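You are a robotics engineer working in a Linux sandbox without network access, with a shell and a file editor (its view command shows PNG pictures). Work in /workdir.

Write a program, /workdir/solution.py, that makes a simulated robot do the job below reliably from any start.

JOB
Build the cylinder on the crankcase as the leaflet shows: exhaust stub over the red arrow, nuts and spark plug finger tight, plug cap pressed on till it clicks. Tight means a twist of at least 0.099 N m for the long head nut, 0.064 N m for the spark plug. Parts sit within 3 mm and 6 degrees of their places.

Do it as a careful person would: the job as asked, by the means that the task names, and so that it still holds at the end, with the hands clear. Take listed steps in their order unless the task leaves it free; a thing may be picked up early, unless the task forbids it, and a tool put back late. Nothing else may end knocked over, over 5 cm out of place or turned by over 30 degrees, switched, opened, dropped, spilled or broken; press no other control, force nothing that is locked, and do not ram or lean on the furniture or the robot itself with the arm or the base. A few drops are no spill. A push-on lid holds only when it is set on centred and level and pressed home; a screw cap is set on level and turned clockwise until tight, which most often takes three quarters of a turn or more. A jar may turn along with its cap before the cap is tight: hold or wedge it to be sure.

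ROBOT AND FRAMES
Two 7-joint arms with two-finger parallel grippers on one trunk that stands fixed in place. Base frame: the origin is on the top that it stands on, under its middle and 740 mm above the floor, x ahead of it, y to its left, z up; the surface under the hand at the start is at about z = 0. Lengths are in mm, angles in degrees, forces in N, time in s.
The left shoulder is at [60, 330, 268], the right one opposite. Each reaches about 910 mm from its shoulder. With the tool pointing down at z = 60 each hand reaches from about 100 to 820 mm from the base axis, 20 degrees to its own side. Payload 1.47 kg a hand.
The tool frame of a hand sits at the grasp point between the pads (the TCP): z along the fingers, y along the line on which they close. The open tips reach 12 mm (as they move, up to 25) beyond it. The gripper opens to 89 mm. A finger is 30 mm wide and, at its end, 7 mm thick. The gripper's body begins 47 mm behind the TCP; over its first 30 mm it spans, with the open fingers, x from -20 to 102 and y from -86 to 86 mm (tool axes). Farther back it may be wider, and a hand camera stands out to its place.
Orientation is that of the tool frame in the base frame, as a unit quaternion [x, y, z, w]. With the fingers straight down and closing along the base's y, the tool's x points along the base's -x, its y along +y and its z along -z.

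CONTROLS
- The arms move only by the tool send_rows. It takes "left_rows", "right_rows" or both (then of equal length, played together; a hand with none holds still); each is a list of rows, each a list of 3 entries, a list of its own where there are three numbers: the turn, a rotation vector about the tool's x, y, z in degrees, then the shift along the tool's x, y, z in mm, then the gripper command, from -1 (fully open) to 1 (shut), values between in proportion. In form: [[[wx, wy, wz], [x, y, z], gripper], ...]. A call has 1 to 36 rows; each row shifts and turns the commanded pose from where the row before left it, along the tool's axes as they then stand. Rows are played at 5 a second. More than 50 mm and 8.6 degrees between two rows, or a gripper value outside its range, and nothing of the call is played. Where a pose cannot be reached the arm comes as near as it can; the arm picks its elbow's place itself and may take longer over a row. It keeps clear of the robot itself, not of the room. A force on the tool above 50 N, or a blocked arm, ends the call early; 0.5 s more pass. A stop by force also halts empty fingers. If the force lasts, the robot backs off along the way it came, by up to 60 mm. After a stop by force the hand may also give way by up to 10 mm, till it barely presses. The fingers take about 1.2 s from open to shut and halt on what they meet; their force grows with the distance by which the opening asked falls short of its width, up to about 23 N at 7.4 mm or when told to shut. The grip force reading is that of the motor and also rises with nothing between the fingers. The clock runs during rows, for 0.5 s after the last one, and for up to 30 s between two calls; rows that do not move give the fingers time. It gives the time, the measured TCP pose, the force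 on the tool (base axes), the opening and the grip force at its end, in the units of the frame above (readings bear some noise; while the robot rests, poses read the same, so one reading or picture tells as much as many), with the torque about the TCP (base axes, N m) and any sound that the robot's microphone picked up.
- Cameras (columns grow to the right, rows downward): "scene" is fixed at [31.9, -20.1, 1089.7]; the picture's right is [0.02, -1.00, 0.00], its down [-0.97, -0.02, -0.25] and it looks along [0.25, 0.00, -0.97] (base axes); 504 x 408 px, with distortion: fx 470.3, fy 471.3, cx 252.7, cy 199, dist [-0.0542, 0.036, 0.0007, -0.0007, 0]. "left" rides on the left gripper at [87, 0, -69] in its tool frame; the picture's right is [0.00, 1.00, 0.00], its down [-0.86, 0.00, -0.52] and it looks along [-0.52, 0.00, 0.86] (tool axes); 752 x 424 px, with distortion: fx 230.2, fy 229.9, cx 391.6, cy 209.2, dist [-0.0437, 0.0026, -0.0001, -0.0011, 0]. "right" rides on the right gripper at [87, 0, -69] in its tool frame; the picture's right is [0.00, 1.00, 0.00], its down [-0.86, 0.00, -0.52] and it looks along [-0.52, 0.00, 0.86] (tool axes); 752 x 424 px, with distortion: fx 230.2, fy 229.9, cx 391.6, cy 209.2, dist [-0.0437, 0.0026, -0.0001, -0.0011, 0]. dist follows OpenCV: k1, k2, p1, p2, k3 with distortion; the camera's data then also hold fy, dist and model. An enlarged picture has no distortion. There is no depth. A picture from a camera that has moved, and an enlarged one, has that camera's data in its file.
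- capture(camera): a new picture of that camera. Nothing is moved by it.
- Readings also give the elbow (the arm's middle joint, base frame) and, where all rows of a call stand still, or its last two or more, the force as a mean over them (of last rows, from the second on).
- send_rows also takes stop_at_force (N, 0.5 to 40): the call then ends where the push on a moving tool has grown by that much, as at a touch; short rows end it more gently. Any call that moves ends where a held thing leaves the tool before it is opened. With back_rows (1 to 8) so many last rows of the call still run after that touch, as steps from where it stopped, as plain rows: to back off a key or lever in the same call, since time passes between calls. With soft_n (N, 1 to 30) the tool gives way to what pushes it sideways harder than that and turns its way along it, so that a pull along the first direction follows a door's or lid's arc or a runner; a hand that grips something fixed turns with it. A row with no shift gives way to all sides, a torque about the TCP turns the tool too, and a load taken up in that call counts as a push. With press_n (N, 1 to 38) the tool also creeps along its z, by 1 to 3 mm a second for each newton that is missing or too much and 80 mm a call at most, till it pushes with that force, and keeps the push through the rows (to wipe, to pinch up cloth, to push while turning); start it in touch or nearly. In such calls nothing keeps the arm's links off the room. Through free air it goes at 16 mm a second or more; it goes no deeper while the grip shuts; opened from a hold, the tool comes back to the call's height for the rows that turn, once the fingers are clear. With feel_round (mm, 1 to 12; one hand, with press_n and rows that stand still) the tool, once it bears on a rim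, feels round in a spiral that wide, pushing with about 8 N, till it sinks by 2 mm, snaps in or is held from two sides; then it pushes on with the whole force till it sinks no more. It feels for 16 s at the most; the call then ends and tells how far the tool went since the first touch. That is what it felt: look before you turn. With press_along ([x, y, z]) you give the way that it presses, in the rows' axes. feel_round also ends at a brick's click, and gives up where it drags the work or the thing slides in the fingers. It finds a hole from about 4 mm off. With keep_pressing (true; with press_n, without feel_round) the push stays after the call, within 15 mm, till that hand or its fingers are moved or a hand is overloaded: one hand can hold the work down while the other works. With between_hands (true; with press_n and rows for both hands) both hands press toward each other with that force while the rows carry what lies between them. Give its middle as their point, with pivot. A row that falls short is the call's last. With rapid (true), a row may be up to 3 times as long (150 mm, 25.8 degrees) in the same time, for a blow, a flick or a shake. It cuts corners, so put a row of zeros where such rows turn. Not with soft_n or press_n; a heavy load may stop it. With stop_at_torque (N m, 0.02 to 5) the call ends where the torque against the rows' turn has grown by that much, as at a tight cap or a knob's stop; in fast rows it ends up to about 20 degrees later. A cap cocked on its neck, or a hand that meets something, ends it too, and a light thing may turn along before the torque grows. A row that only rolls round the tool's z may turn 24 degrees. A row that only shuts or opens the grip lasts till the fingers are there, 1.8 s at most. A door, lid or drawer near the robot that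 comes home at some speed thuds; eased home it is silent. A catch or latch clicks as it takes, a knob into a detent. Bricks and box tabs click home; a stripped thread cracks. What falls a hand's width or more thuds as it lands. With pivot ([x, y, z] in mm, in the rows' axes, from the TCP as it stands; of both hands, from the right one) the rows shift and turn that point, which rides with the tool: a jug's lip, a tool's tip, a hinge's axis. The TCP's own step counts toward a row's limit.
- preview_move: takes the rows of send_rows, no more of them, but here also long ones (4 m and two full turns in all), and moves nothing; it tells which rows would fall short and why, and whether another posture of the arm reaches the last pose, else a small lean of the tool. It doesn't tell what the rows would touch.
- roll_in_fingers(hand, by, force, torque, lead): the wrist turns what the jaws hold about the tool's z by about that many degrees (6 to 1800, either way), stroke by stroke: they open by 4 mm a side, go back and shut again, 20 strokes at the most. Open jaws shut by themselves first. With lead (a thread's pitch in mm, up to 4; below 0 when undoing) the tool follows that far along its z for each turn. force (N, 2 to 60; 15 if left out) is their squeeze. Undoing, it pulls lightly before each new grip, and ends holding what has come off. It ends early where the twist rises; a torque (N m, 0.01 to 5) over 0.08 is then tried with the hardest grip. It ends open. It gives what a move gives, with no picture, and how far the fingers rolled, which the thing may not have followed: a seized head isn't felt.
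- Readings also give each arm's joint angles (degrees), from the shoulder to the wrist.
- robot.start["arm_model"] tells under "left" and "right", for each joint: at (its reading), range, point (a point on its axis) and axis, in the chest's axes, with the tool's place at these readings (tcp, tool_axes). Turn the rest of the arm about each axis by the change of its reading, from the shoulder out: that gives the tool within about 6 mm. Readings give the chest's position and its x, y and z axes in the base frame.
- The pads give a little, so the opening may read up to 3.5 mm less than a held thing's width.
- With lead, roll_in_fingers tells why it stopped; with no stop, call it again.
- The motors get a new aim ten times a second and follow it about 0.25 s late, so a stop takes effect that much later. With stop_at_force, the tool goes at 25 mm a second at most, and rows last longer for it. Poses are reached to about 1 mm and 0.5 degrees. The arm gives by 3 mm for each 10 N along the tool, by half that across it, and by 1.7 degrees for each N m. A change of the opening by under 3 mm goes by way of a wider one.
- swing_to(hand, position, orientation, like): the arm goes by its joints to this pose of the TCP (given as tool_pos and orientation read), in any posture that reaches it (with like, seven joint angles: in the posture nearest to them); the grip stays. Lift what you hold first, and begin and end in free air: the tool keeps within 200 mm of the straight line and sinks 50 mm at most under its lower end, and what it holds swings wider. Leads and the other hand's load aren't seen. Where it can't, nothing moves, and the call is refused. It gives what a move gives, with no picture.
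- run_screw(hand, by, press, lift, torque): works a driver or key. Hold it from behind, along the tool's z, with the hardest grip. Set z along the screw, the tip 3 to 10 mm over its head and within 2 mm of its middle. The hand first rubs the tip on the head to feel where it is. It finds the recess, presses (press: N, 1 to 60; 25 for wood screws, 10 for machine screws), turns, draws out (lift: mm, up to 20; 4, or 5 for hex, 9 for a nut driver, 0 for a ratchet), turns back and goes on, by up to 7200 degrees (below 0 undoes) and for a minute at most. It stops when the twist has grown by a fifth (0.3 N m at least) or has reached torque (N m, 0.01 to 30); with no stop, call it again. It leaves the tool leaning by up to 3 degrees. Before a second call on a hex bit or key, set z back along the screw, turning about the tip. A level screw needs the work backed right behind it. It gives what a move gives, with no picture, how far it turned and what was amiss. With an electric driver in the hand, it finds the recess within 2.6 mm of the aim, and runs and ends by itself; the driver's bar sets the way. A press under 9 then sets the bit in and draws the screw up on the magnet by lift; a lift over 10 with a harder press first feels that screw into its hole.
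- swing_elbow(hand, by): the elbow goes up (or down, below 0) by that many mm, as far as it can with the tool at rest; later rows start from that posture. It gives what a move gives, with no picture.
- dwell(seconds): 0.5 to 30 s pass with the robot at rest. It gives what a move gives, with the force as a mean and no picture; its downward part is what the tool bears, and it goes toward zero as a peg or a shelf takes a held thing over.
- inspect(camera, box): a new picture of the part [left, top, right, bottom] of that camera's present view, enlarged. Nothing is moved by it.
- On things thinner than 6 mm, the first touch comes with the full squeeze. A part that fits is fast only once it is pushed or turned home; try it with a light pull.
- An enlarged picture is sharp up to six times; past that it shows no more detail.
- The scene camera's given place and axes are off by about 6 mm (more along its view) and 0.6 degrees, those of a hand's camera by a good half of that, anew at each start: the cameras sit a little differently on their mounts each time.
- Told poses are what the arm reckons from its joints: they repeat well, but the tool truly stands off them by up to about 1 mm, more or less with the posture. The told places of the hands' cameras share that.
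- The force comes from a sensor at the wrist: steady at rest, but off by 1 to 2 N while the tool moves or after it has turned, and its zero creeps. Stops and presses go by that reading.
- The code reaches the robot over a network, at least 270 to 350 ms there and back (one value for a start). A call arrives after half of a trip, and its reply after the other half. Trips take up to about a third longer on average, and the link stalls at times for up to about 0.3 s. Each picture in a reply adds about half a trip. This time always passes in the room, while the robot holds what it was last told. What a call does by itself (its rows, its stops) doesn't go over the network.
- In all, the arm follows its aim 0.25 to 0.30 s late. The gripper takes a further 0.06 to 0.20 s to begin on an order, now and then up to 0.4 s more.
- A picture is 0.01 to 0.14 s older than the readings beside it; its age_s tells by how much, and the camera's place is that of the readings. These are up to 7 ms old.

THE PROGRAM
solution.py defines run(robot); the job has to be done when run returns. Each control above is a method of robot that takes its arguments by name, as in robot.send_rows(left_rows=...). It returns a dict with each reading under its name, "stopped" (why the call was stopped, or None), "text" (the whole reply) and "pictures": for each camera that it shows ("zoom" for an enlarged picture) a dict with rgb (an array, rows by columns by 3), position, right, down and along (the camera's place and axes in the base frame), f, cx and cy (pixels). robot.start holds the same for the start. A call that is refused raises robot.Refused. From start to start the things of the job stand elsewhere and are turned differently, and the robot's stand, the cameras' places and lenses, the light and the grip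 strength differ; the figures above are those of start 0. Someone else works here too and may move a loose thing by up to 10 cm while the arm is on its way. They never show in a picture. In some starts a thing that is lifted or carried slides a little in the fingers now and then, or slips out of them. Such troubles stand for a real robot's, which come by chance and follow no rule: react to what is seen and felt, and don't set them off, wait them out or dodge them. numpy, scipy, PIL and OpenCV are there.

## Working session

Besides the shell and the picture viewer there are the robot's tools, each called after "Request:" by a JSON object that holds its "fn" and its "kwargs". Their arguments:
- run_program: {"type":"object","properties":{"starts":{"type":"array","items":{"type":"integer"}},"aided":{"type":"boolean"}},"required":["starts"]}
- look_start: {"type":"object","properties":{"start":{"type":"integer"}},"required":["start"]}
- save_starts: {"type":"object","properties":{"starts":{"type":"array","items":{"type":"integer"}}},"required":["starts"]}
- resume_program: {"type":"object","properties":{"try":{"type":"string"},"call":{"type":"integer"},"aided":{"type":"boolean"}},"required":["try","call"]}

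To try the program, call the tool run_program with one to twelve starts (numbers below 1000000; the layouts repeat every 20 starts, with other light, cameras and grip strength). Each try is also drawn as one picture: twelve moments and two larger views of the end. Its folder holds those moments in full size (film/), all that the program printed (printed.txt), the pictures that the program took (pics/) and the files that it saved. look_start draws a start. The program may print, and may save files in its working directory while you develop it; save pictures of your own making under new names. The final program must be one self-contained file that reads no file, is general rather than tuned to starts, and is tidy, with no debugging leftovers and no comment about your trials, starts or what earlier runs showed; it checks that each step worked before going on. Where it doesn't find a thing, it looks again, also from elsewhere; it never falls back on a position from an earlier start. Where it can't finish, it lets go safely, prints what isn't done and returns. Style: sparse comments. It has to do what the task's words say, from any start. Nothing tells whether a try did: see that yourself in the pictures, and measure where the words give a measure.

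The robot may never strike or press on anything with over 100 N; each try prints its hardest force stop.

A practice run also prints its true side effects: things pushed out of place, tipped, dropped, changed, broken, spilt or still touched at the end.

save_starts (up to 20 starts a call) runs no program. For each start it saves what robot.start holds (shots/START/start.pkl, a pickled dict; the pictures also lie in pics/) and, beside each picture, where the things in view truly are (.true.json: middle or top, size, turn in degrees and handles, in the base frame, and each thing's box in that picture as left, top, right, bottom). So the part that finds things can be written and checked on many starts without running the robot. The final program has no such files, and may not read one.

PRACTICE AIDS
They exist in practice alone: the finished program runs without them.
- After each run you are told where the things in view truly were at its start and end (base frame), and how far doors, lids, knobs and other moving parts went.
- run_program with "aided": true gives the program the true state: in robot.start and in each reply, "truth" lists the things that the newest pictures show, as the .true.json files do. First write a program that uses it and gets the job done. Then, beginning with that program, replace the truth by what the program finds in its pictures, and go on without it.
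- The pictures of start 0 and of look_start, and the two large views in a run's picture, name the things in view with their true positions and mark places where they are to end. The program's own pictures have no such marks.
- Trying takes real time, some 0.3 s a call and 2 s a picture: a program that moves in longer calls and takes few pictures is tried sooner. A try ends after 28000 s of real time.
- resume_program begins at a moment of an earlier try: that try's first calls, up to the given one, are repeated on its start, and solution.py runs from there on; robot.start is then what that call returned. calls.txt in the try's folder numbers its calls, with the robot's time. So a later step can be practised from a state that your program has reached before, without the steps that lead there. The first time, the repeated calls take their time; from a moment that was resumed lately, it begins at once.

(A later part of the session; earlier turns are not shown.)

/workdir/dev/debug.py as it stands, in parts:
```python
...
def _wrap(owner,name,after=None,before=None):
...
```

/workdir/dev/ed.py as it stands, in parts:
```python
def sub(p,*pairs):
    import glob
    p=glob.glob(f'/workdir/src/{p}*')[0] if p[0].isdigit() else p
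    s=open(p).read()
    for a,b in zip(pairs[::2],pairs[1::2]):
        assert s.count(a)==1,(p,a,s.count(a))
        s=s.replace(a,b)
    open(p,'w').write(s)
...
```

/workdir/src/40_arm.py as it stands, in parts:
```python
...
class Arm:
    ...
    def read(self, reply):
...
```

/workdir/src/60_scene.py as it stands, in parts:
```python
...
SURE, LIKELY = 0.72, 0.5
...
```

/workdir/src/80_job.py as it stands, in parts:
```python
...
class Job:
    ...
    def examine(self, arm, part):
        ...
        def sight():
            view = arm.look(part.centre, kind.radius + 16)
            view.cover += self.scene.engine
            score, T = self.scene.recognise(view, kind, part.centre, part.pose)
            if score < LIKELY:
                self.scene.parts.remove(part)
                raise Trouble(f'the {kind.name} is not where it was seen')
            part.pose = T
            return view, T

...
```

```bash
cd /workdir && cat dev/debug.py dev/lib.py dev/build.py dev/ed.py dev/all.sh
```

```text
# ---- development only ----
import pickle, sys, traceback, time as _time
_OUT=open('out.txt','w'); _N=[0]; _T=[0.0]; _V=[0]; _TRUTH=[None]; _T0=_time.time()
np.set_printoptions(precision=1,suppress=True,linewidth=200)
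def ps(T): return f'{T[:3,3]} y{heading(T[:3,0]):.0f} t{tilt_of(T):.1f}'+(f' az{heading(T[:3,2]):.0f}' if 15<tilt_of(T)<170 else '')
def _s(x):
    if isinstance(x,np.ndarray) and x.shape==(4,4): return ps(x)
    if isinstance(x,(float,np.floating)): return round(float(x),2)
    return x
def log(*a):
    print(f'[{_N[0]} {_T[0]:.0f}s]',*map(_s,a),file=_OUT); _OUT.flush()
class Spy:
    def __init__(s,r): s.r=r; s.start=r.start; s.Refused=r.Refused
    def __getattr__(s,n):
        if n.startswith('__'): raise AttributeError(n)
        def f(**k):
            _N[0]+=1
            try: r=getattr(s.r,n)(**k)
            except s.Refused as e:
                log('  REFUSED',n,e); raise
            _T[0]=r.get('time',_T[0]); _TRUTH[0]=r.get('truth',_TRUTH[0])
            ex=[l.split('; the commanded')[0].replace('the force on the tool changed by as much as was asked','touch') for l in r['text'].split('\n') if not l.startswith(('left_','right_','chest','time')) and 'joints allow' not in l and 'of its own' not in l and 'every row is in reach' not in l]
            side=k.get('hand') or ('left' if 'left_rows' in k else 'right')
            if ex or r['stopped']: log('  >',n,{a:b for a,b in k.items() if 'rows' not in a and n=='send_rows'},ex,*[r.get(side+x) for x in('_tool_pos','_wrist_force','_finger_gap')])
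            return r
        return f
_picture=Arm.picture
def _pic(self,*a):
    v=_picture(self,*a); _V[0]+=1; v.id=_V[0]; v.truth=_TRUTH[0]
    pickle.dump(dict(png=cv2.imencode('.png',v.rgb.astype('u1'))[1],f=v.f,centre=v.centre,told=v.told,mount=self.mount,tool=self.tool,gap=self.gap,case=self.case,side=self.side,call=_N[0],balance=self.balance,truth=_TRUTH[0],held=self.held,wide=not a,by=[f.name for f in traceback.extract_stack()][-6:-1]),open(f'v{v.id:03d}.pkl','wb'))
    return v
Arm.picture=_pic
def _wrap(owner,name,after=None,before=None):
    old=owner[name] if isinstance(owner,dict) else getattr(owner,name)
    def f(*a,**k):
        if before: before(*a,**k)
        t=_time.process_time(); r=old(*a,**k); t=_time.process_time()-t
        if after: after(r,t,*a,**k)
        return r
    if isinstance(owner,dict): owner[name]=f
    else: setattr(owner,name,f)
_NAMES={'head':'cylinder head','plug cap':'plug cap','spark plug':'spark'}
def _tr(kind,T):
    if not _TRUTH[0] or T is None: return ''
    c=apply(T,kind.middle+(-8*X if kind is barrel else 0)); ts=[t for t in _TRUTH[0] if _NAMES.get(kind.name,kind.name) in t['name']]
    if not ts: return 'TRUE none'
    t=min(ts,key=lambda t:norm(t['centre']-c)); return f"TRUE d{t['centre']-c} y{wrap(t['yaw']+90):.0f} t{t['tilt']}"
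_M=[]
_wrap(globals(),'match',lambda r,t,v,s,T:_M.append((r,T)))
_wrap(Scene,'recognise',lambda r,t,s,v,k,p,g=None:log(' rec',k.name,f'v{v.id}',p,r[0],r[1],_tr(k,r[1]),f'{t:.1f}s'))
_wrap(Job,'gauge_camera',lambda r,t,j,a,c:log('cal',a.side,a.mount,a.case))
_wrap(globals(),'calibrate',lambda r,t,*a:log('calibrate miss',r[2]))
_wrap(globals(),'find_leaflet',lambda r,t,*a:log('leaflet',r))
_wrap(Job,'find_crankcase',lambda r,t,*a:log('crankcase',r,_M[-1][0],f'{t:.1f}s'))
_wrap(Scene,'scan',lambda r,t,s,w,l:log('scan',f'v{w.id}','missing',[(k.name,s.missing(k)) for k in STEPS if s.missing(k)],f'{t:.1f}s'))
_wrap(globals(),'plan_grasp',lambda r,t,*a:log(' plan',r.arm.side,r.grip.use,r.cost,r.way[-1],'open',r.grip.opening,'->',r.goal@r.grip.hand,f'{t:.1f}s'))
_wrap(globals(),'route',lambda r,t,*a:t>1 and log('  route',len(r),f'{t:.1f}s'))
_H=[None]
def _gb(j,a): _H[0]=a.held; _M.clear()
_wrap(Job,'gauge_hold',lambda r,t,j,a:log(' hold',f'v{_V[0]}',np.array([m[0]*100 for m in _M]).round(),apply(a.held,a.load.kind.middle)-apply(_H[0],a.load.kind.middle),turn_of(a.held@inv(_H[0])),a.gap,_tr(a.load.kind,a.tool@a.held),f'{t:.1f}s'),_gb)
_wrap(Job,'lower',lambda r,t,j,a,g:log(' lowered',inv(a.case)@a.tool@a.held,a.joints))
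_wrap(Job,'grasp',lambda r,t,j,p,pl:log(' grasped',pl.arm.gap,(pl.arm.held-inv(pl.grip.hand))[:3,3],pl.arm.joints))
_wrap(Job,'put_down',lambda r,t,j,a,g:log(' put down',g,a.joints))
_wrap(Job,'seen_at',lambda r,t,j,a,k,g:log(' check',f'v{_V[0]}',r,best_of(_M)[0],inv(g)@best_of(_M)[1],_tr(k,g)),lambda *a:_M.clear())
_wrap(Job,'recover',None,lambda j:log('RECOVER',repr(sys.exc_info()[1])))
def _save(j):
    rs=j.robot; j.robot=None
    for a in j.arms: a.robot=None
    st=dict(arms=[{k:v for k,v in a.__dict__.items() if k not in('reply','lens','load')}|dict(lens={k:v for k,v in a.lens.items() if k!='rgb'}) for a in j.arms],active=j.active and j.active.side,case=j.scene.case,leaflet=j.scene.leaflet.solids,done=[k.name for k in j.scene.done],parts=[(p.kind.name,p.pose) for p in j.scene.parts],n=_N[0],v=_V[0])
    j.robot=rs
    for a in j.arms: a.robot=rs
    pickle.dump(st,open(f'state{_N[0]}.pkl','wb'))
_wrap(Job,'step',None,lambda j,k,s:(log('==',k.name,f'real {_time.time()-_T0:.0f}'),_save(j)))
_run=run
def run(robot):
    try: _run(Spy(robot))
    except BaseException: log(traceback.format_exc()); raise
    finally: log('end',f'real {_time.time()-_T0:.0f}')
import glob, pickle, sys, json, time
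for f in sorted(glob.glob('/workdir/src/*.py')): exec(compile(open(f).read(),f,'exec'))
np.set_printoptions(precision=2,suppress=True,linewidth=170)
def overlay(view,items,name=None,k=1,flip=False):
    im=cv2.resize(view.rgb.astype('u1')[:,:,::-1],None,fx=k,fy=k,interpolation=cv2.INTER_CUBIC).copy()
    for shape,T in items:
        pts,px,al,ac,_=view.outline(shape,T)
        if len(px)==0: continue
        off,fo=view.edge_offsets(px,al,ac,4)
        for p,o,f in zip(px,off,fo):
            cv2.circle(im,tuple(int(v) for v in ((p+.5)*k-.5)*16),12,(0,255,0) if f and abs(o)<1.3 else (255,0,255),-1,cv2.LINE_AA,4)
    if flip: im=im[::-1,::-1]
    if name: cv2.imwrite(f'/workdir/view/{name}.png',im)
    return im
def ps(T): return f'{T[:3,3]} yaw {heading(T[:3,0]):.1f} tilt {tilt_of(T):.1f}'
def last(start=None):
    return sorted(glob.glob('/workdir/runs/*' if start is None else f'/workdir/runs/*_start{start}'))[-1]
def load(d,i):
    p=pickle.load(open(f'{d}/v{i:03d}.pkl','rb')); T=p['told']
    v=View(dict(rgb=cv2.imdecode(p['png'],1),f=p['f'],cx=p['centre'][0],cy=p['centre'][1],position=T[:3,3],right=T[:3,0],down=T[:3,1],along=T[:3,2]),p['mount'],hand_shape(round(p['gap'])).at(p['tool']),p.get('balance',np.ones(3)))
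    v.tool,v.case,v.gap,v.side,v.id=p['tool'],p['case'],p['gap'],p['side'],i
    return v
def grid(ims,cols,name='a',k=1):
    H=max(i.shape[0] for i in ims); W=max(i.shape[1] for i in ims); M=np.zeros(((len(ims)+cols-1)//cols*H,cols*W,3),'u1')
    for j,i in enumerate(ims): M[j//cols*H:j//cols*H+i.shape[0],j%cols*W:j%cols*W+i.shape[1]]=i
    cv2.imwrite(f'/workdir/view/{name}.png',cv2.resize(M,None,fx=k,fy=k,interpolation=cv2.INTER_AREA))
def meta(d,i): return pickle.load(open(f'{d}/v{i:03d}.pkl','rb'))
def ids(d): return [int(f[-7:-4]) for f in sorted(glob.glob(d+'/v???.pkl'))]
KN={'barrel':barrel,'copper':head_gasket,'green base':base_gasket,'cylinder head':head,'washer':washer,'dowel':dowel,'nut':nut,'cap':cap,'spark':plug}
def kind_of(t): return next((k for n,k in KN.items() if n in t['name']),None)
def true_case(tr):
    g=[t for t in tr if 'green base' in t['name']][0]['centre']; return pose([g[0]+17,g[1]-305,0])
def crop(v,items,c,r,size=300):
    p=v.project(np.asarray(c,float)); h=r*v.scale(np.asarray(c,float)); k=size/(2*h); M=np.array([[k,0,size/2-k*p[0]],[0,k,size/2-k*p[1]]])
    im=cv2.warpAffine(v.rgb.astype('u1')[:,:,::-1],M,(size,size),flags=cv2.INTER_CUBIC)
    for shape,T in items:
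        pts,px,al,ac,_=v.outline(shape,T)
        if len(px)==0: continue
        off,fo=v.edge_offsets(px,al,ac,4)
        for q,o,f in zip(px*k+M[:,2],off,fo):
            cv2.circle(im,tuple(int(x) for x in q*16),18,(0,255,0) if f and abs(o)<1.3 else (255,0,255),-1,cv2.LINE_AA,4)
    return im
import sys,glob
# usage: build.py [extra files...]   (no extra = final build)
s=''.join(open(f).read() for f in sorted(glob.glob('/workdir/src/*.py')))
for f in sys.argv[1:]: s+='\n'+open('/workdir/dev/'+f+'.py').read()
compile(s,'solution.py','exec')
open('/workdir/solution.py','w').write(s)
print(len(s.split('\n')),'lines')
def sub(p,*pairs):
    import glob
    p=glob.glob(f'/workdir/src/{p}*')[0] if p[0].isdigit() else p
    s=open(p).read()
    for a,b in zip(pairs[::2],pairs[1::2]):
        assert s.count(a)==1,(p,a,s.count(a))
        s=s.replace(a,b)
    open(p,'w').write(s)
def put(p,name,text):
    """replace the def/class called name by text"""
    import glob,re
    p=glob.glob(f'/workdir/src/{p}*')[0]; L=open(p).read().split('\n')
    k=[i for i,l in enumerate(L) if re.match(rf' *(def|class) {name}\b',l)]; assert len(k)==1,(name,k); k=k[0]
    ind=len(L[k])-len(L[k].lstrip()); e=k+1
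    while e<len(L) and (not L[e].strip() or len(L[e])-len(L[e].lstrip())>ind): e+=1
    while not L[e-1].strip(): e-=1
    new=text.strip('\n').split('\n') if text.strip() else []
    if not new:
        while k and not L[k-1].strip(): k-=1
    open(p,'w').write('\n'.join(L[:k]+new+L[e:]))
cd /workdir; (python3 dev/mock.py 0 1 2 3 4 5 6 7 8 9 > /tmp/m1.txt 2>&1 & python3 dev/mock.py 10 11 12 13 14 15 16 17 18 19 > /tmp/m2.txt 2>&1; wait; cat /tmp/m1.txt /tmp/m2.txt | sed 's/no hand can get at the/NOGRASP/g; s/wash://g; s/dowe:/d:/g; s/gask:/g:/g; s/nut:/n:/g')
```

```bash
cd /workdir && python3 - <<'E'
exec(open('dev/ed.py').read())
sub('80',"if score < LIKELY:\n                self.scene.parts.remove","if score < kind.likely - 0.05:\n                self.scene.parts.remove")
open('dev/limit.py','w').write('''
_R=[0]
def _lim(j):
    _R[0]+=1
    if _R[0]>4: raise RuntimeError('too many recoveries')
_wrap(Job,'recover',None,_lim)
def _lim2(j,k,s):
    if _time.time()-_T0>1100: raise RuntimeError('time')
_wrap(Job,'fit',None,_lim2)
''')
E
timeout 500 sh dev/all.sh | cut -c1-220; python3 dev/build.py debug limit
```

```text
0 sim 783 cpu 19 d:r8 d:r17 g:r22 barr:r1 g:l1 head:l0 l3 l9 l21 l24 n:l5 n:r0 n:rstand35/36 n:r2 n:rstand35/20 n:r0 plug:l1 cap:l7 []
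1 sim 766 cpu 19 d:r8 d:rstand20/49 d:r8 g:l1 barr:l4 g:l1 head:l1 l9 l16 l23 r42 n:r14 n:l11 n:r1 n:r2 plug:r3 cap:r0 []
2 sim 779 cpu 16 d:r19 d:l35 g:r22 barr:r1 g:l1 head:l1 l3 l9 l16 l26 n:l6 n:l10 n:r0 n:rstand30/52 n:r0 plug:r3 cap:rstand19/45 cap:r0 []
3 sim 729 cpu 16 d:r8 d:r9 g:l1 barr:l1 g:l1 head:r16 r4 r4 r0 r2 n:r6 n:r1 n:r0 n:rstand30/26 n:r0 plug:r3 cap:r2 []
4 sim 705 cpu 13 d:r8 d:r8 g:l1 barr:l2 g:l1 head:r19 r0 r0 r0 r0 n:r5 n:r4 n:r1 n:r12 plug:r3 cap:r8 []
5 sim 818 cpu 16 d:r8 d:l19 g:r22 barr:r7 g:l1 head:l1 l3 l9 l16 l23 n:lstand19/46 n:l4 n:l12 n:l19 n:rstand19/46 n:r0 plug:l14 cap:r0 []
6 sim 734 cpu 13 d:l19 d:l8 g:l45 barr:l3 g:l1 head:r12 r0 r0 r0 l17 n:l13 n:r0 n:r2 n:r0 plug:r3 cap:r0 []
7 sim 772 cpu 20 d:r19 d:l15 g:l45 barr:l1 g:l1 head:l2 l0 l3 l10 l17 n:l9 n:l11 n:r0 n:rstand24/27 n:r6 plug:rstand35/11 plug:r9 cap:r7 []
8 sim 803 cpu 20 d:rstand19/59 d:r8 d:l9 g:r22 barr:r1 g:l1 head:l1 l7 l13 l16 l23 n:lstand30/71 n:l0 n:l1 n:l14 n:rstand20/56 n:r0 plug:r3 cap:r6 []
9 sim 720 cpu 18 d:r8 g:r28 barr:r5 g:l1 head:l5 l0 l3 l10 l22 n:l19 n:r0 n:rshift35/104 n:lstand35/18 n:l1 !!NOGRASP nut plug:r0 cap:rstand35/27 cap:r0 []
10 sim 724 cpu 14 d:r9 d:r10 g:r28 barr:r12 g:l1 head:l1 l0 l3 l10 l17 n:l5 n:l16 n:l16 n:r0 plug:r3 cap:l22 []
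11 sim 694 cpu 18 d:r8 d:r8 g:r28 barr:r8 g:l1 head:r12 r0 r0 r0 l22 n:lstand19/46 n:l0 n:l0 n:r4 !!NOGRASP nut plug:l20 cap:l12 []
12 sim 755 cpu 16 d:r8 d:r8 g:r22 barr:r1 g:l1 head:r3 r0 l9 l16 l23 n:l1 n:l6 n:l10 n:l2 plug:r0 cap:rstand19/45 cap:r5 []
13 sim 852 cpu 18 d:rstand30/49 d:r8 d:r21 g:r28 barr:r10 g:l1 head:r14 r0 r0 r0 l17 n:l4 n:l2 n:l12 n:r0 plug:r8 cap:lshift17/100 cap:rstand35/5 cap:r0 []
14 sim 747 cpu 16 d:rstand36/72 d:r8 d:r8 g:r22 barr:r2 g:l1 head:l1 l3 l9 l16 l23 n:l7 n:l2 n:l13 n:r0 plug:l18 cap:l0 []
15 sim 772 cpu 18 d:rstand45/60 d:r8 d:l26 g:l45 barr:l5 g:l1 head:r11 r0 r0 r0 l17 n:l4 n:l1 n:l10 n:r3 plug:r2 cap:r7 []
16 sim 792 cpu 19 d:rstand30/49 d:r8 d:rstand36/73 d:r8 g:r23 barr:r6 g:l1 head:r5 r7 l16 l22 l27 n:l9 n:l8 n:rstand20/56 n:r0 n:r3 plug:r3 !!NOGRASP plug cap []
17 sim 834 cpu 18 d:r8 d:rstand37/64 d:r8 g:r29 barr:r8 g:l1 head:r11 r0 r0 r0 l17 n:l0 n:l1 n:r0 n:l31 plug:lshift0/75 plug:lstand35/1 plug:l1 cap:l0 []
18 sim 751 cpu 15 d:r8 d:r8 g:r28 barr:r8 g:l1 head:r12 r0 r0 r0 l17 n:l0 n:l2 n:r11 n:l9 plug:l9 cap:l0 []
19 sim 662 cpu 19 d:r12 d:r8 g:l1 barr:l1 g:l1 head:l1 l9 l16 l23 r45 n:r0 n:r10 n:rstand19/61 n:r0 !!NOGRASP nut plug:r7 cap:rstand19/46 cap:r0 []
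1653 lines
```

Request:
{"fn": "run_program", "kwargs": {"starts": [4,7,9,13,16], "aided": true}}

```text
start 4: the program ran to its end; ended at 408 s after 181 calls; force stops 0; side effects: none; picture: runs/014_start4/film.png
truly, at the start (base frame, mm): green base gasket middle [283.0, 395.0, 18.0], turned -90.0 degrees; black cylinder barrel middle [409.0, 276.0, 43.0], turned 47.0 degrees; copper head gasket middle [410.0, 395.0, 18.0], turned -90.0 degrees; cylinder head middle [248.0, 275.0, 22.0], turned -100.0 degrees; hollow dowel middle [351.0, -136.0, 17.0], turned -59.0 degrees; hollow dowel middle [172.0, -22.0, 7.0], turned -8.0 degrees; head washer middle [260.0, -40.0, 18.0], turned -90.0 degrees; head washer middle [260.0, -95.0, 18.0], turned -90.0 degrees; head washer middle [260.0, -150.0, 18.0], turned -90.0 degrees; head washer middle [260.0, -205.0, 18.0], turned -90.0 degrees; long head nut middle [437.0, 132.0, 20.0], turned -112.0 degrees; long head nut middle [382.0, -33.0, 20.0], turned 76.0 degrees; long head nut middle [381.0, -192.0, 20.0], turned 28.0 degrees; long head nut middle [432.0, -17.0, 20.0], turned 104.0 degrees; spark plug middle [419.0, -98.0, 42.0], turned -147.0 degrees; red plug cap middle [424.0, -273.0, 38.0], turned -168.0 degrees
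truly, at the end (base frame, mm): green base gasket middle [302.0, 89.0, 80.0], turned 180.0 degrees; black cylinder barrel middle [409.0, 276.0, 43.0], turned 47.0 degrees; copper head gasket middle [410.0, 395.0, 18.0], turned -90.0 degrees; cylinder head middle [248.0, 275.0, 22.0], turned -100.0 degrees; hollow dowel middle [271.0, 119.0, 72.0], turned -30.0 degrees; hollow dowel middle [329.0, 61.0, 72.0], turned 3.0 degrees; head washer middle [260.0, -40.0, 18.0], turned -90.0 degrees; head washer middle [260.0, -95.0, 18.0], turned -90.0 degrees; head washer middle [260.0, -150.0, 18.0], turned -90.0 degrees; head washer middle [260.0, -205.0, 18.0], turned -90.0 degrees; long head nut middle [437.0, 132.0, 20.0], turned -112.0 degrees; long head nut middle [382.0, -33.0, 20.0], turned 76.0 degrees; long head nut middle [381.0, -192.0, 20.0], turned 28.0 degrees; long head nut middle [432.0, -17.0, 20.0], turned 104.0 degrees; spark plug middle [419.0, -98.0, 42.0], turned -147.0 degrees; red plug cap middle [424.0, -273.0, 38.0], turned -168.0 degrees
the base gasket is not on its seat; trying again
Stopped: a base gasket was not found. Not done: 1 x base gasket, 1 x barrel, 1 x head gasket, 1 x head, 4 x washer, 4 x nut, 1 x spark plug, 1 x plug cap.

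start 7: the program crashed; ended at 451 s after 209 calls; force stops 0; side effects: none; picture: runs/014_start7/film.png
truly, at the start (base frame, mm): green base gasket middle [283.0, 345.0, 18.0], turned -90.0 degrees; black cylinder barrel middle [409.0, 210.0, 43.0], turned -90.0 degrees; copper head gasket middle [410.0, 345.0, 18.0], turned -90.0 degrees; cylinder head middle [251.0, 217.0, 22.0], turned 177.0 degrees; hollow dowel middle [378.0, -153.0, 17.0], turned 55.0 degrees; hollow dowel middle [172.0, -140.0, 7.0], turned -74.0 degrees; head washer middle [260.0, -90.0, 18.0], turned -90.0 degrees; head washer middle [260.0, -145.0, 18.0], turned -90.0 degrees; head washer middle [260.0, -200.0, 18.0], turned -90.0 degrees; head washer middle [260.0, -255.0, 18.0], turned -90.0 degrees; long head nut middle [297.0, -187.0, 20.0], turned 141.0 degrees; long head nut middle [353.0, -241.0, 20.0], turned 90.0 degrees; long head nut middle [412.0, 26.0, 20.0], turned 95.0 degrees; long head nut middle [262.0, -374.0, 7.0], turned -5.0 degrees; spark plug middle [150.0, -109.0, 9.0], turned -1.0 degrees; red plug cap middle [457.0, -321.0, 38.0], turned 6.0 degrees
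truly, at the end (base frame, mm): green base gasket middle [300.0, 40.0, 73.0], turned -180.0 degrees; black cylinder barrel middle [293.0, 40.0, 106.0], turned -90.0 degrees; copper head gasket middle [300.0, 41.0, 140.0], turned -180.0 degrees; cylinder head middle [300.0, 41.0, 152.0], turned 90.0 degrees; hollow dowel middle [271.0, 69.0, 72.0], turned 53.0 degrees; hollow dowel middle [329.0, 12.0, 72.0], turned -39.0 degrees; head washer middle [198.0, 94.0, 1.0], turned -111.0 degrees; head washer middle [271.0, 70.0, 165.0], turned -73.0 degrees; head washer middle [329.0, 11.0, 165.0], turned -80.0 degrees; head washer middle [468.0, 215.0, 17.0], turned 57.0 degrees; long head nut middle [297.0, -187.0, 20.0], turned 141.0 degrees; long head nut middle [353.0, -241.0, 20.0], turned 90.0 degrees; long head nut middle [412.0, 26.0, 20.0], turned 95.0 degrees; long head nut middle [262.0, -374.0, 7.0], turned -5.0 degrees; spark plug middle [150.0, -109.0, 9.0], turned -1.0 degrees; red plug cap middle [457.0, -321.0, 38.0], turned 6.0 degrees
the washer is not on its seat; trying again
the washer slipped from the fingers; trying again
no hand can get at the washer; trying again
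no hand can get at the washer; trying again
no hand can get at the washer; trying again
Traceback (most recent call last):
  File "solution.py", line 1535, in step
    return self.fit(kind, seat)
           ~~~~~~~~^^^^^^^^^^^^
  File "solution.py", line 1601, in f
    t=_time.process_time(); r=old(*a,**k); t=_time.process_time()-t
                              ~~~^^^^^^^^
  File "solution.py", line 1515, in fit
    arm, goal = self.take(kind, seat)
                ~~~~~~~~~^^^^^^^^^^^^
  File "solution.py", line 1413, in take
    plan = self.approach(part, seat)
  File "solution.py", line 1358, in approach
    plan = plan_grasp(self.scene, self.arms, self.active, part, seat)
  File "solution.py", line 1601, in f
    t=_time.process_time(); r=old(*a,**k); t=_time.process_time()-t
                              ~~~^^^^^^^^
  File "solution.py", line 1144, in plan_grasp
    raise Trouble(f'no hand can get at the {part.kind.name}')
<run_path>.Trouble: no hand can get at the washer

During handling of the above exception, another exception occurred:

Traceback (most recent call last):
  File "solution.py", line 1640, in run
    try: _run(Spy(robot))
         ~~~~^^^^^^^^^^^^
  File "solution.py", line 1551, in run
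    job.build()
    ~~~~~~~~~^^
  File "solution.py", line 1545, in build
    self.step(kind, seat)
    ~~~~~~~~~^^^^^^^^^^^^
  File "solution.py", line 1601, in f
    t=_time.process_time(); r=old(*a,**k); t=_time.process_time()-t
                              ~~~^^^^^^^^
  File "solution.py", line 1538, in step
    self.recover()
    ~~~~~~~~~~~~^^
  File "solution.py", line 1600, in f
    if before: before(*a,**k)
               ~~~~~~^^^^^^^^
  File "solution.py", line 1648, in _lim
    if _R[0]>4: raise RuntimeError('too many recoveries')
                ^^^^^^^^^^^^^^^^^^^^^^^^^^^^^^^^^^^^^^^^^
RuntimeError: too many recoveries

start 9: the program crashed; ended at 613 s after 271 calls; force stops 0; side effects: none; picture: runs/014_start9/film.png
truly, at the start (base frame, mm): green base gasket middle [283.0, 345.0, 18.0], turned -90.0 degrees; black cylinder barrel middle [437.0, 187.0, 43.0], turned -76.0 degrees; copper head gasket middle [410.0, 345.0, 18.0], turned -90.0 degrees; cylinder head middle [275.0, 210.0, 22.0], turned -90.0 degrees; hollow dowel middle [162.0, -61.0, 7.0], turned 28.0 degrees; head washer middle [260.0, -90.0, 18.0], turned -90.0 degrees; head washer middle [260.0, -145.0, 18.0], turned -90.0 degrees; head washer middle [260.0, -200.0, 18.0], turned -90.0 degrees; head washer middle [260.0, -255.0, 18.0], turned -90.0 degrees; long head nut middle [421.0, -332.0, 20.0], turned 100.0 degrees; long head nut middle [504.0, -168.0, 7.0], turned -91.0 degrees; long head nut middle [179.0, -248.0, 10.0], turned -99.0 degrees; long head nut middle [501.0, -110.0, 7.0], turned -86.0 degrees; spark plug middle [302.0, -305.0, 42.0], turned -23.0 degrees; red plug cap middle [287.0, -381.0, 10.0], turned -3.0 degrees; crankcase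 stand middle [300.0, 40.0, 93.0], turned -90.0 degrees
truly, at the end (base frame, mm): green base gasket middle [300.0, 40.0, 73.0], turned 179.0 degrees; black cylinder barrel middle [292.0, 41.0, 106.0], turned -90.0 degrees; copper head gasket middle [300.0, 40.0, 140.0], turned -179.0 degrees; cylinder head middle [299.0, 40.0, 152.0], turned -90.0 degrees; head washer middle [270.0, 69.0, 165.0], turned -76.0 degrees; head washer middle [329.0, 11.0, 165.0], turned -73.0 degrees; head washer middle [328.0, 69.0, 165.0], turned -59.0 degrees; head washer middle [271.0, 11.0, 165.0], turned -75.0 degrees; long head nut middle [421.0, -332.0, 20.0], turned 100.0 degrees; long head nut middle [504.0, -168.0, 7.0], turned -91.0 degrees; long head nut middle [270.0, 69.0, 176.0], turned 17.0 degrees; long head nut middle [501.0, -110.0, 7.0], turned -86.0 degrees; spark plug middle [302.0, -305.0, 42.0], turned -23.0 degrees; red plug cap middle [287.0, -381.0, 10.0], turned -3.0 degrees; crankcase stand middle [300.0, 40.0, 93.0], turned -90.0 degrees; cylinder parts board middle [345.0, 40.0, 12.0], turned -90.0 degrees
the fingers met something on their way to the head; trying again
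the head is not where it was seen; trying again
Traceback (most recent call last):
  File "solution.py", line 1640, in run
    try: _run(Spy(robot))
         ~~~~^^^^^^^^^^^^
  File "solution.py", line 1551, in run
    job.build()
    ~~~~~~~~~^^
  File "solution.py", line 1545, in build
    self.step(kind, seat)
    ~~~~~~~~~^^^^^^^^^^^^
  File "solution.py", line 1601, in f
    t=_time.process_time(); r=old(*a,**k); t=_time.process_time()-t
                              ~~~^^^^^^^^
  File "solution.py", line 1535, in step
    return self.fit(kind, seat)
           ~~~~~~~~^^^^^^^^^^^^
  File "solution.py", line 1600, in f
    if before: before(*a,**k)
               ~~~~~~^^^^^^^^
  File "solution.py", line 1651, in _lim2
    if _time.time()-_T0>1100: raise RuntimeError('time')
                              ^^^^^^^^^^^^^^^^^^^^^^^^^^
RuntimeError: time

start 13: the program ran to its end; ended at 501 s after 239 calls; force stops 0; side effects: te washer is still touched; tee tub is still touched; picture: runs/014_start13/film.png
truly, at the start (base frame, mm): green base gasket middle [283.0, 345.0, 18.0], turned -90.0 degrees; black cylinder barrel middle [362.0, 206.0, 43.0], turned -1.0 degrees; copper head gasket middle [410.0, 345.0, 18.0], turned -90.0 degrees; cylinder head middle [205.0, 228.0, 21.0], turned -102.0 degrees; hollow dowel middle [413.0, -367.0, 7.0], turned 56.0 degrees; hollow dowel middle [491.0, -269.0, 7.0], turned -39.0 degrees; head washer middle [260.0, -90.0, 18.0], turned -90.0 degrees; head washer middle [260.0, -145.0, 18.0], turned -90.0 degrees; head washer middle [260.0, -200.0, 18.0], turned -90.0 degrees; head washer middle [260.0, -255.0, 18.0], turned -90.0 degrees; long head nut middle [421.0, 87.0, 20.0], turned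 -61.0 degrees; long head nut middle [433.0, -194.0, 20.0], turned 41.0 degrees; long head nut middle [465.0, -54.0, 20.0], turned 134.0 degrees; long head nut middle [365.0, -281.0, 20.0], turned -70.0 degrees; spark plug middle [411.0, 46.0, 42.0], turned 36.0 degrees; red plug cap middle [182.0, -307.0, 10.0], turned 92.0 degrees
truly, at the end (base frame, mm): green base gasket middle [301.0, 40.0, 73.0], turned -89.0 degrees; black cylinder barrel middle [292.0, 39.0, 106.0], turned -90.0 degrees; copper head gasket middle [300.0, 40.0, 140.0], turned 180.0 degrees; cylinder head middle [300.0, 40.0, 152.0], turned -90.0 degrees; hollow dowel middle [329.0, 11.0, 72.0], turned 91.0 degrees; hollow dowel middle [271.0, 68.0, 72.0], turned 59.0 degrees; head washer middle [270.0, 64.0, 172.0], turned 14.0 degrees; head washer middle [260.0, -158.0, 11.0], turned -98.0 degrees; head washer middle [262.0, -204.0, 109.0], turned -91.0 degrees; head washer middle [260.0, -255.0, 18.0], turned -90.0 degrees; long head nut middle [421.0, 87.0, 20.0], turned -61.0 degrees; long head nut middle [433.0, -194.0, 20.0], turned 41.0 degrees; long head nut middle [465.0, -54.0, 20.0], turned 134.0 degrees; long head nut middle [365.0, -281.0, 20.0], turned -70.0 degrees; spark plug middle [411.0, 46.0, 42.0], turned 36.0 degrees; red plug cap middle [182.0, -307.0, 10.0], turned 92.0 degrees
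the washer slipped from the fingers; trying again
the fingers missed the washer; trying again
the washer would not go on; trying again
Stopped: the right arm did not get there (stopped in row 15 (right hand): the arm was blocked (forearm on something outside); the commanded pose is now the measured one). Not done: 4 x washer, 4 x nut, 1 x spark plug, 1 x plug cap.
The hand could not be drawn back: the right arm did not get there (out of reach).

start 16: the program crashed; ended at 163 s after 58 calls; force stops 0; side effects: none; picture: runs/014_start16/film.png
truly, at the start (base frame, mm): green base gasket middle [233.0, 295.0, 18.0], turned -90.0 degrees; black cylinder barrel middle [279.0, 140.0, 43.0], turned 10.0 degrees; copper head gasket middle [360.0, 295.0, 18.0], turned -90.0 degrees; cylinder head middle [123.0, 155.0, 18.0], turned -19.0 degrees; hollow dowel middle [112.0, -264.0, 7.0], turned -139.0 degrees; hollow dowel middle [171.0, -334.0, 17.0], turned -108.0 degrees; head washer middle [210.0, -140.0, 18.0], turned -90.0 degrees; head washer middle [210.0, -195.0, 18.0], turned -90.0 degrees; head washer middle [210.0, -250.0, 18.0], turned -90.0 degrees; head washer middle [210.0, -305.0, 18.0], turned -90.0 degrees; long head nut middle [413.0, -344.0, 20.0], turned -100.0 degrees; long head nut middle [261.0, -358.0, 20.0], turned 162.0 degrees; long head nut middle [411.0, -174.0, 20.0], turned 110.0 degrees; long head nut middle [258.0, -191.0, 20.0], turned 89.0 degrees; spark plug middle [388.0, -111.0, 42.0], turned -83.0 degrees; red plug cap middle [456.0, -21.0, 21.0], turned 155.0 degrees
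truly, at the end (base frame, mm): green base gasket middle [233.0, 295.0, 18.0], turned -90.0 degrees; black cylinder barrel middle [279.0, 140.0, 43.0], turned 10.0 degrees; copper head gasket middle [360.0, 295.0, 18.0], turned -90.0 degrees; cylinder head middle [123.0, 155.0, 18.0], turned -19.0 degrees; hollow dowel middle [112.0, -264.0, 7.0], turned -139.0 degrees; hollow dowel middle [171.0, -334.0, 17.0], turned -108.0 degrees; head washer middle [210.0, -140.0, 18.0], turned -90.0 degrees; head washer middle [210.0, -195.0, 18.0], turned -90.0 degrees; head washer middle [210.0, -250.0, 18.0], turned -90.0 degrees; head washer middle [210.0, -305.0, 18.0], turned -90.0 degrees; long head nut middle [413.0, -344.0, 20.0], turned -100.0 degrees; long head nut middle [261.0, -358.0, 20.0], turned 162.0 degrees; long head nut middle [411.0, -174.0, 20.0], turned 110.0 degrees; long head nut middle [258.0, -191.0, 20.0], turned 89.0 degrees; spark plug middle [388.0, -111.0, 42.0], turned -83.0 degrees; red plug cap middle [456.0, -21.0, 21.0], turned 155.0 degrees
no hand can get at the dowel; trying again
the fingers met something on their way to the dowel; trying again
the fingers met something on their way to the dowel; trying again
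no hand can get at the dowel; trying again
the fingers met something on their way to the dowel; trying again
Traceback (most recent call last):
  File "solution.py", line 1535, in step
    return self.fit(kind, seat)
           ~~~~~~~~^^^^^^^^^^^^
  File "solution.py", line 1601, in f
    t=_time.process_time(); r=old(*a,**k); t=_time.process_time()-t
                              ~~~^^^^^^^^
  File "solution.py", line 1515, in fit
    arm, goal = self.take(kind, seat)
                ~~~~~~~~~^^^^^^^^^^^^
  File "solution.py", line 1414, in take
    self.grasp(part, plan)
    ~~~~~~~~~~^^^^^^^^^^^^
  File "solution.py", line 1601, in f
    t=_time.process_time(); r=old(*a,**k); t=_time.process_time()-t
                              ~~~^^^^^^^^
  File "solution.py", line 1377, in grasp
    raise Trouble(f'the fingers met something on their way to the {part.kind.name}')
<run_path>.Trouble: the fingers met something on their way to the dowel

During handling of the above exception, another exception occurred:

Traceback (most recent call last):
  File "solution.py", line 1640, in run
    try: _run(Spy(robot))
         ~~~~^^^^^^^^^^^^
  File "solution.py", line 1551, in run
    job.build()
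    ~~~~~~~~~^^
  File "solution.py", line 1545, in build
    self.step(kind, seat)
    ~~~~~~~~~^^^^^^^^^^^^
  File "solution.py", line 1601, in f
    t=_time.process_time(); r=old(*a,**k); t=_time.process_time()-t
                              ~~~^^^^^^^^
  File "solution.py", line 1538, in step
    self.recover()
    ~~~~~~~~~~~~^^
  File "solution.py", line 1600, in f
    if before: before(*a,**k)
               ~~~~~~^^^^^^^^
  File "solution.py", line 1648, in _lim
    if _R[0]>4: raise RuntimeError('too many recoveries')
                ^^^^^^^^^^^^^^^^^^^^^^^^^^^^^^^^^^^^^^^^^
RuntimeError: too many recoveries
```

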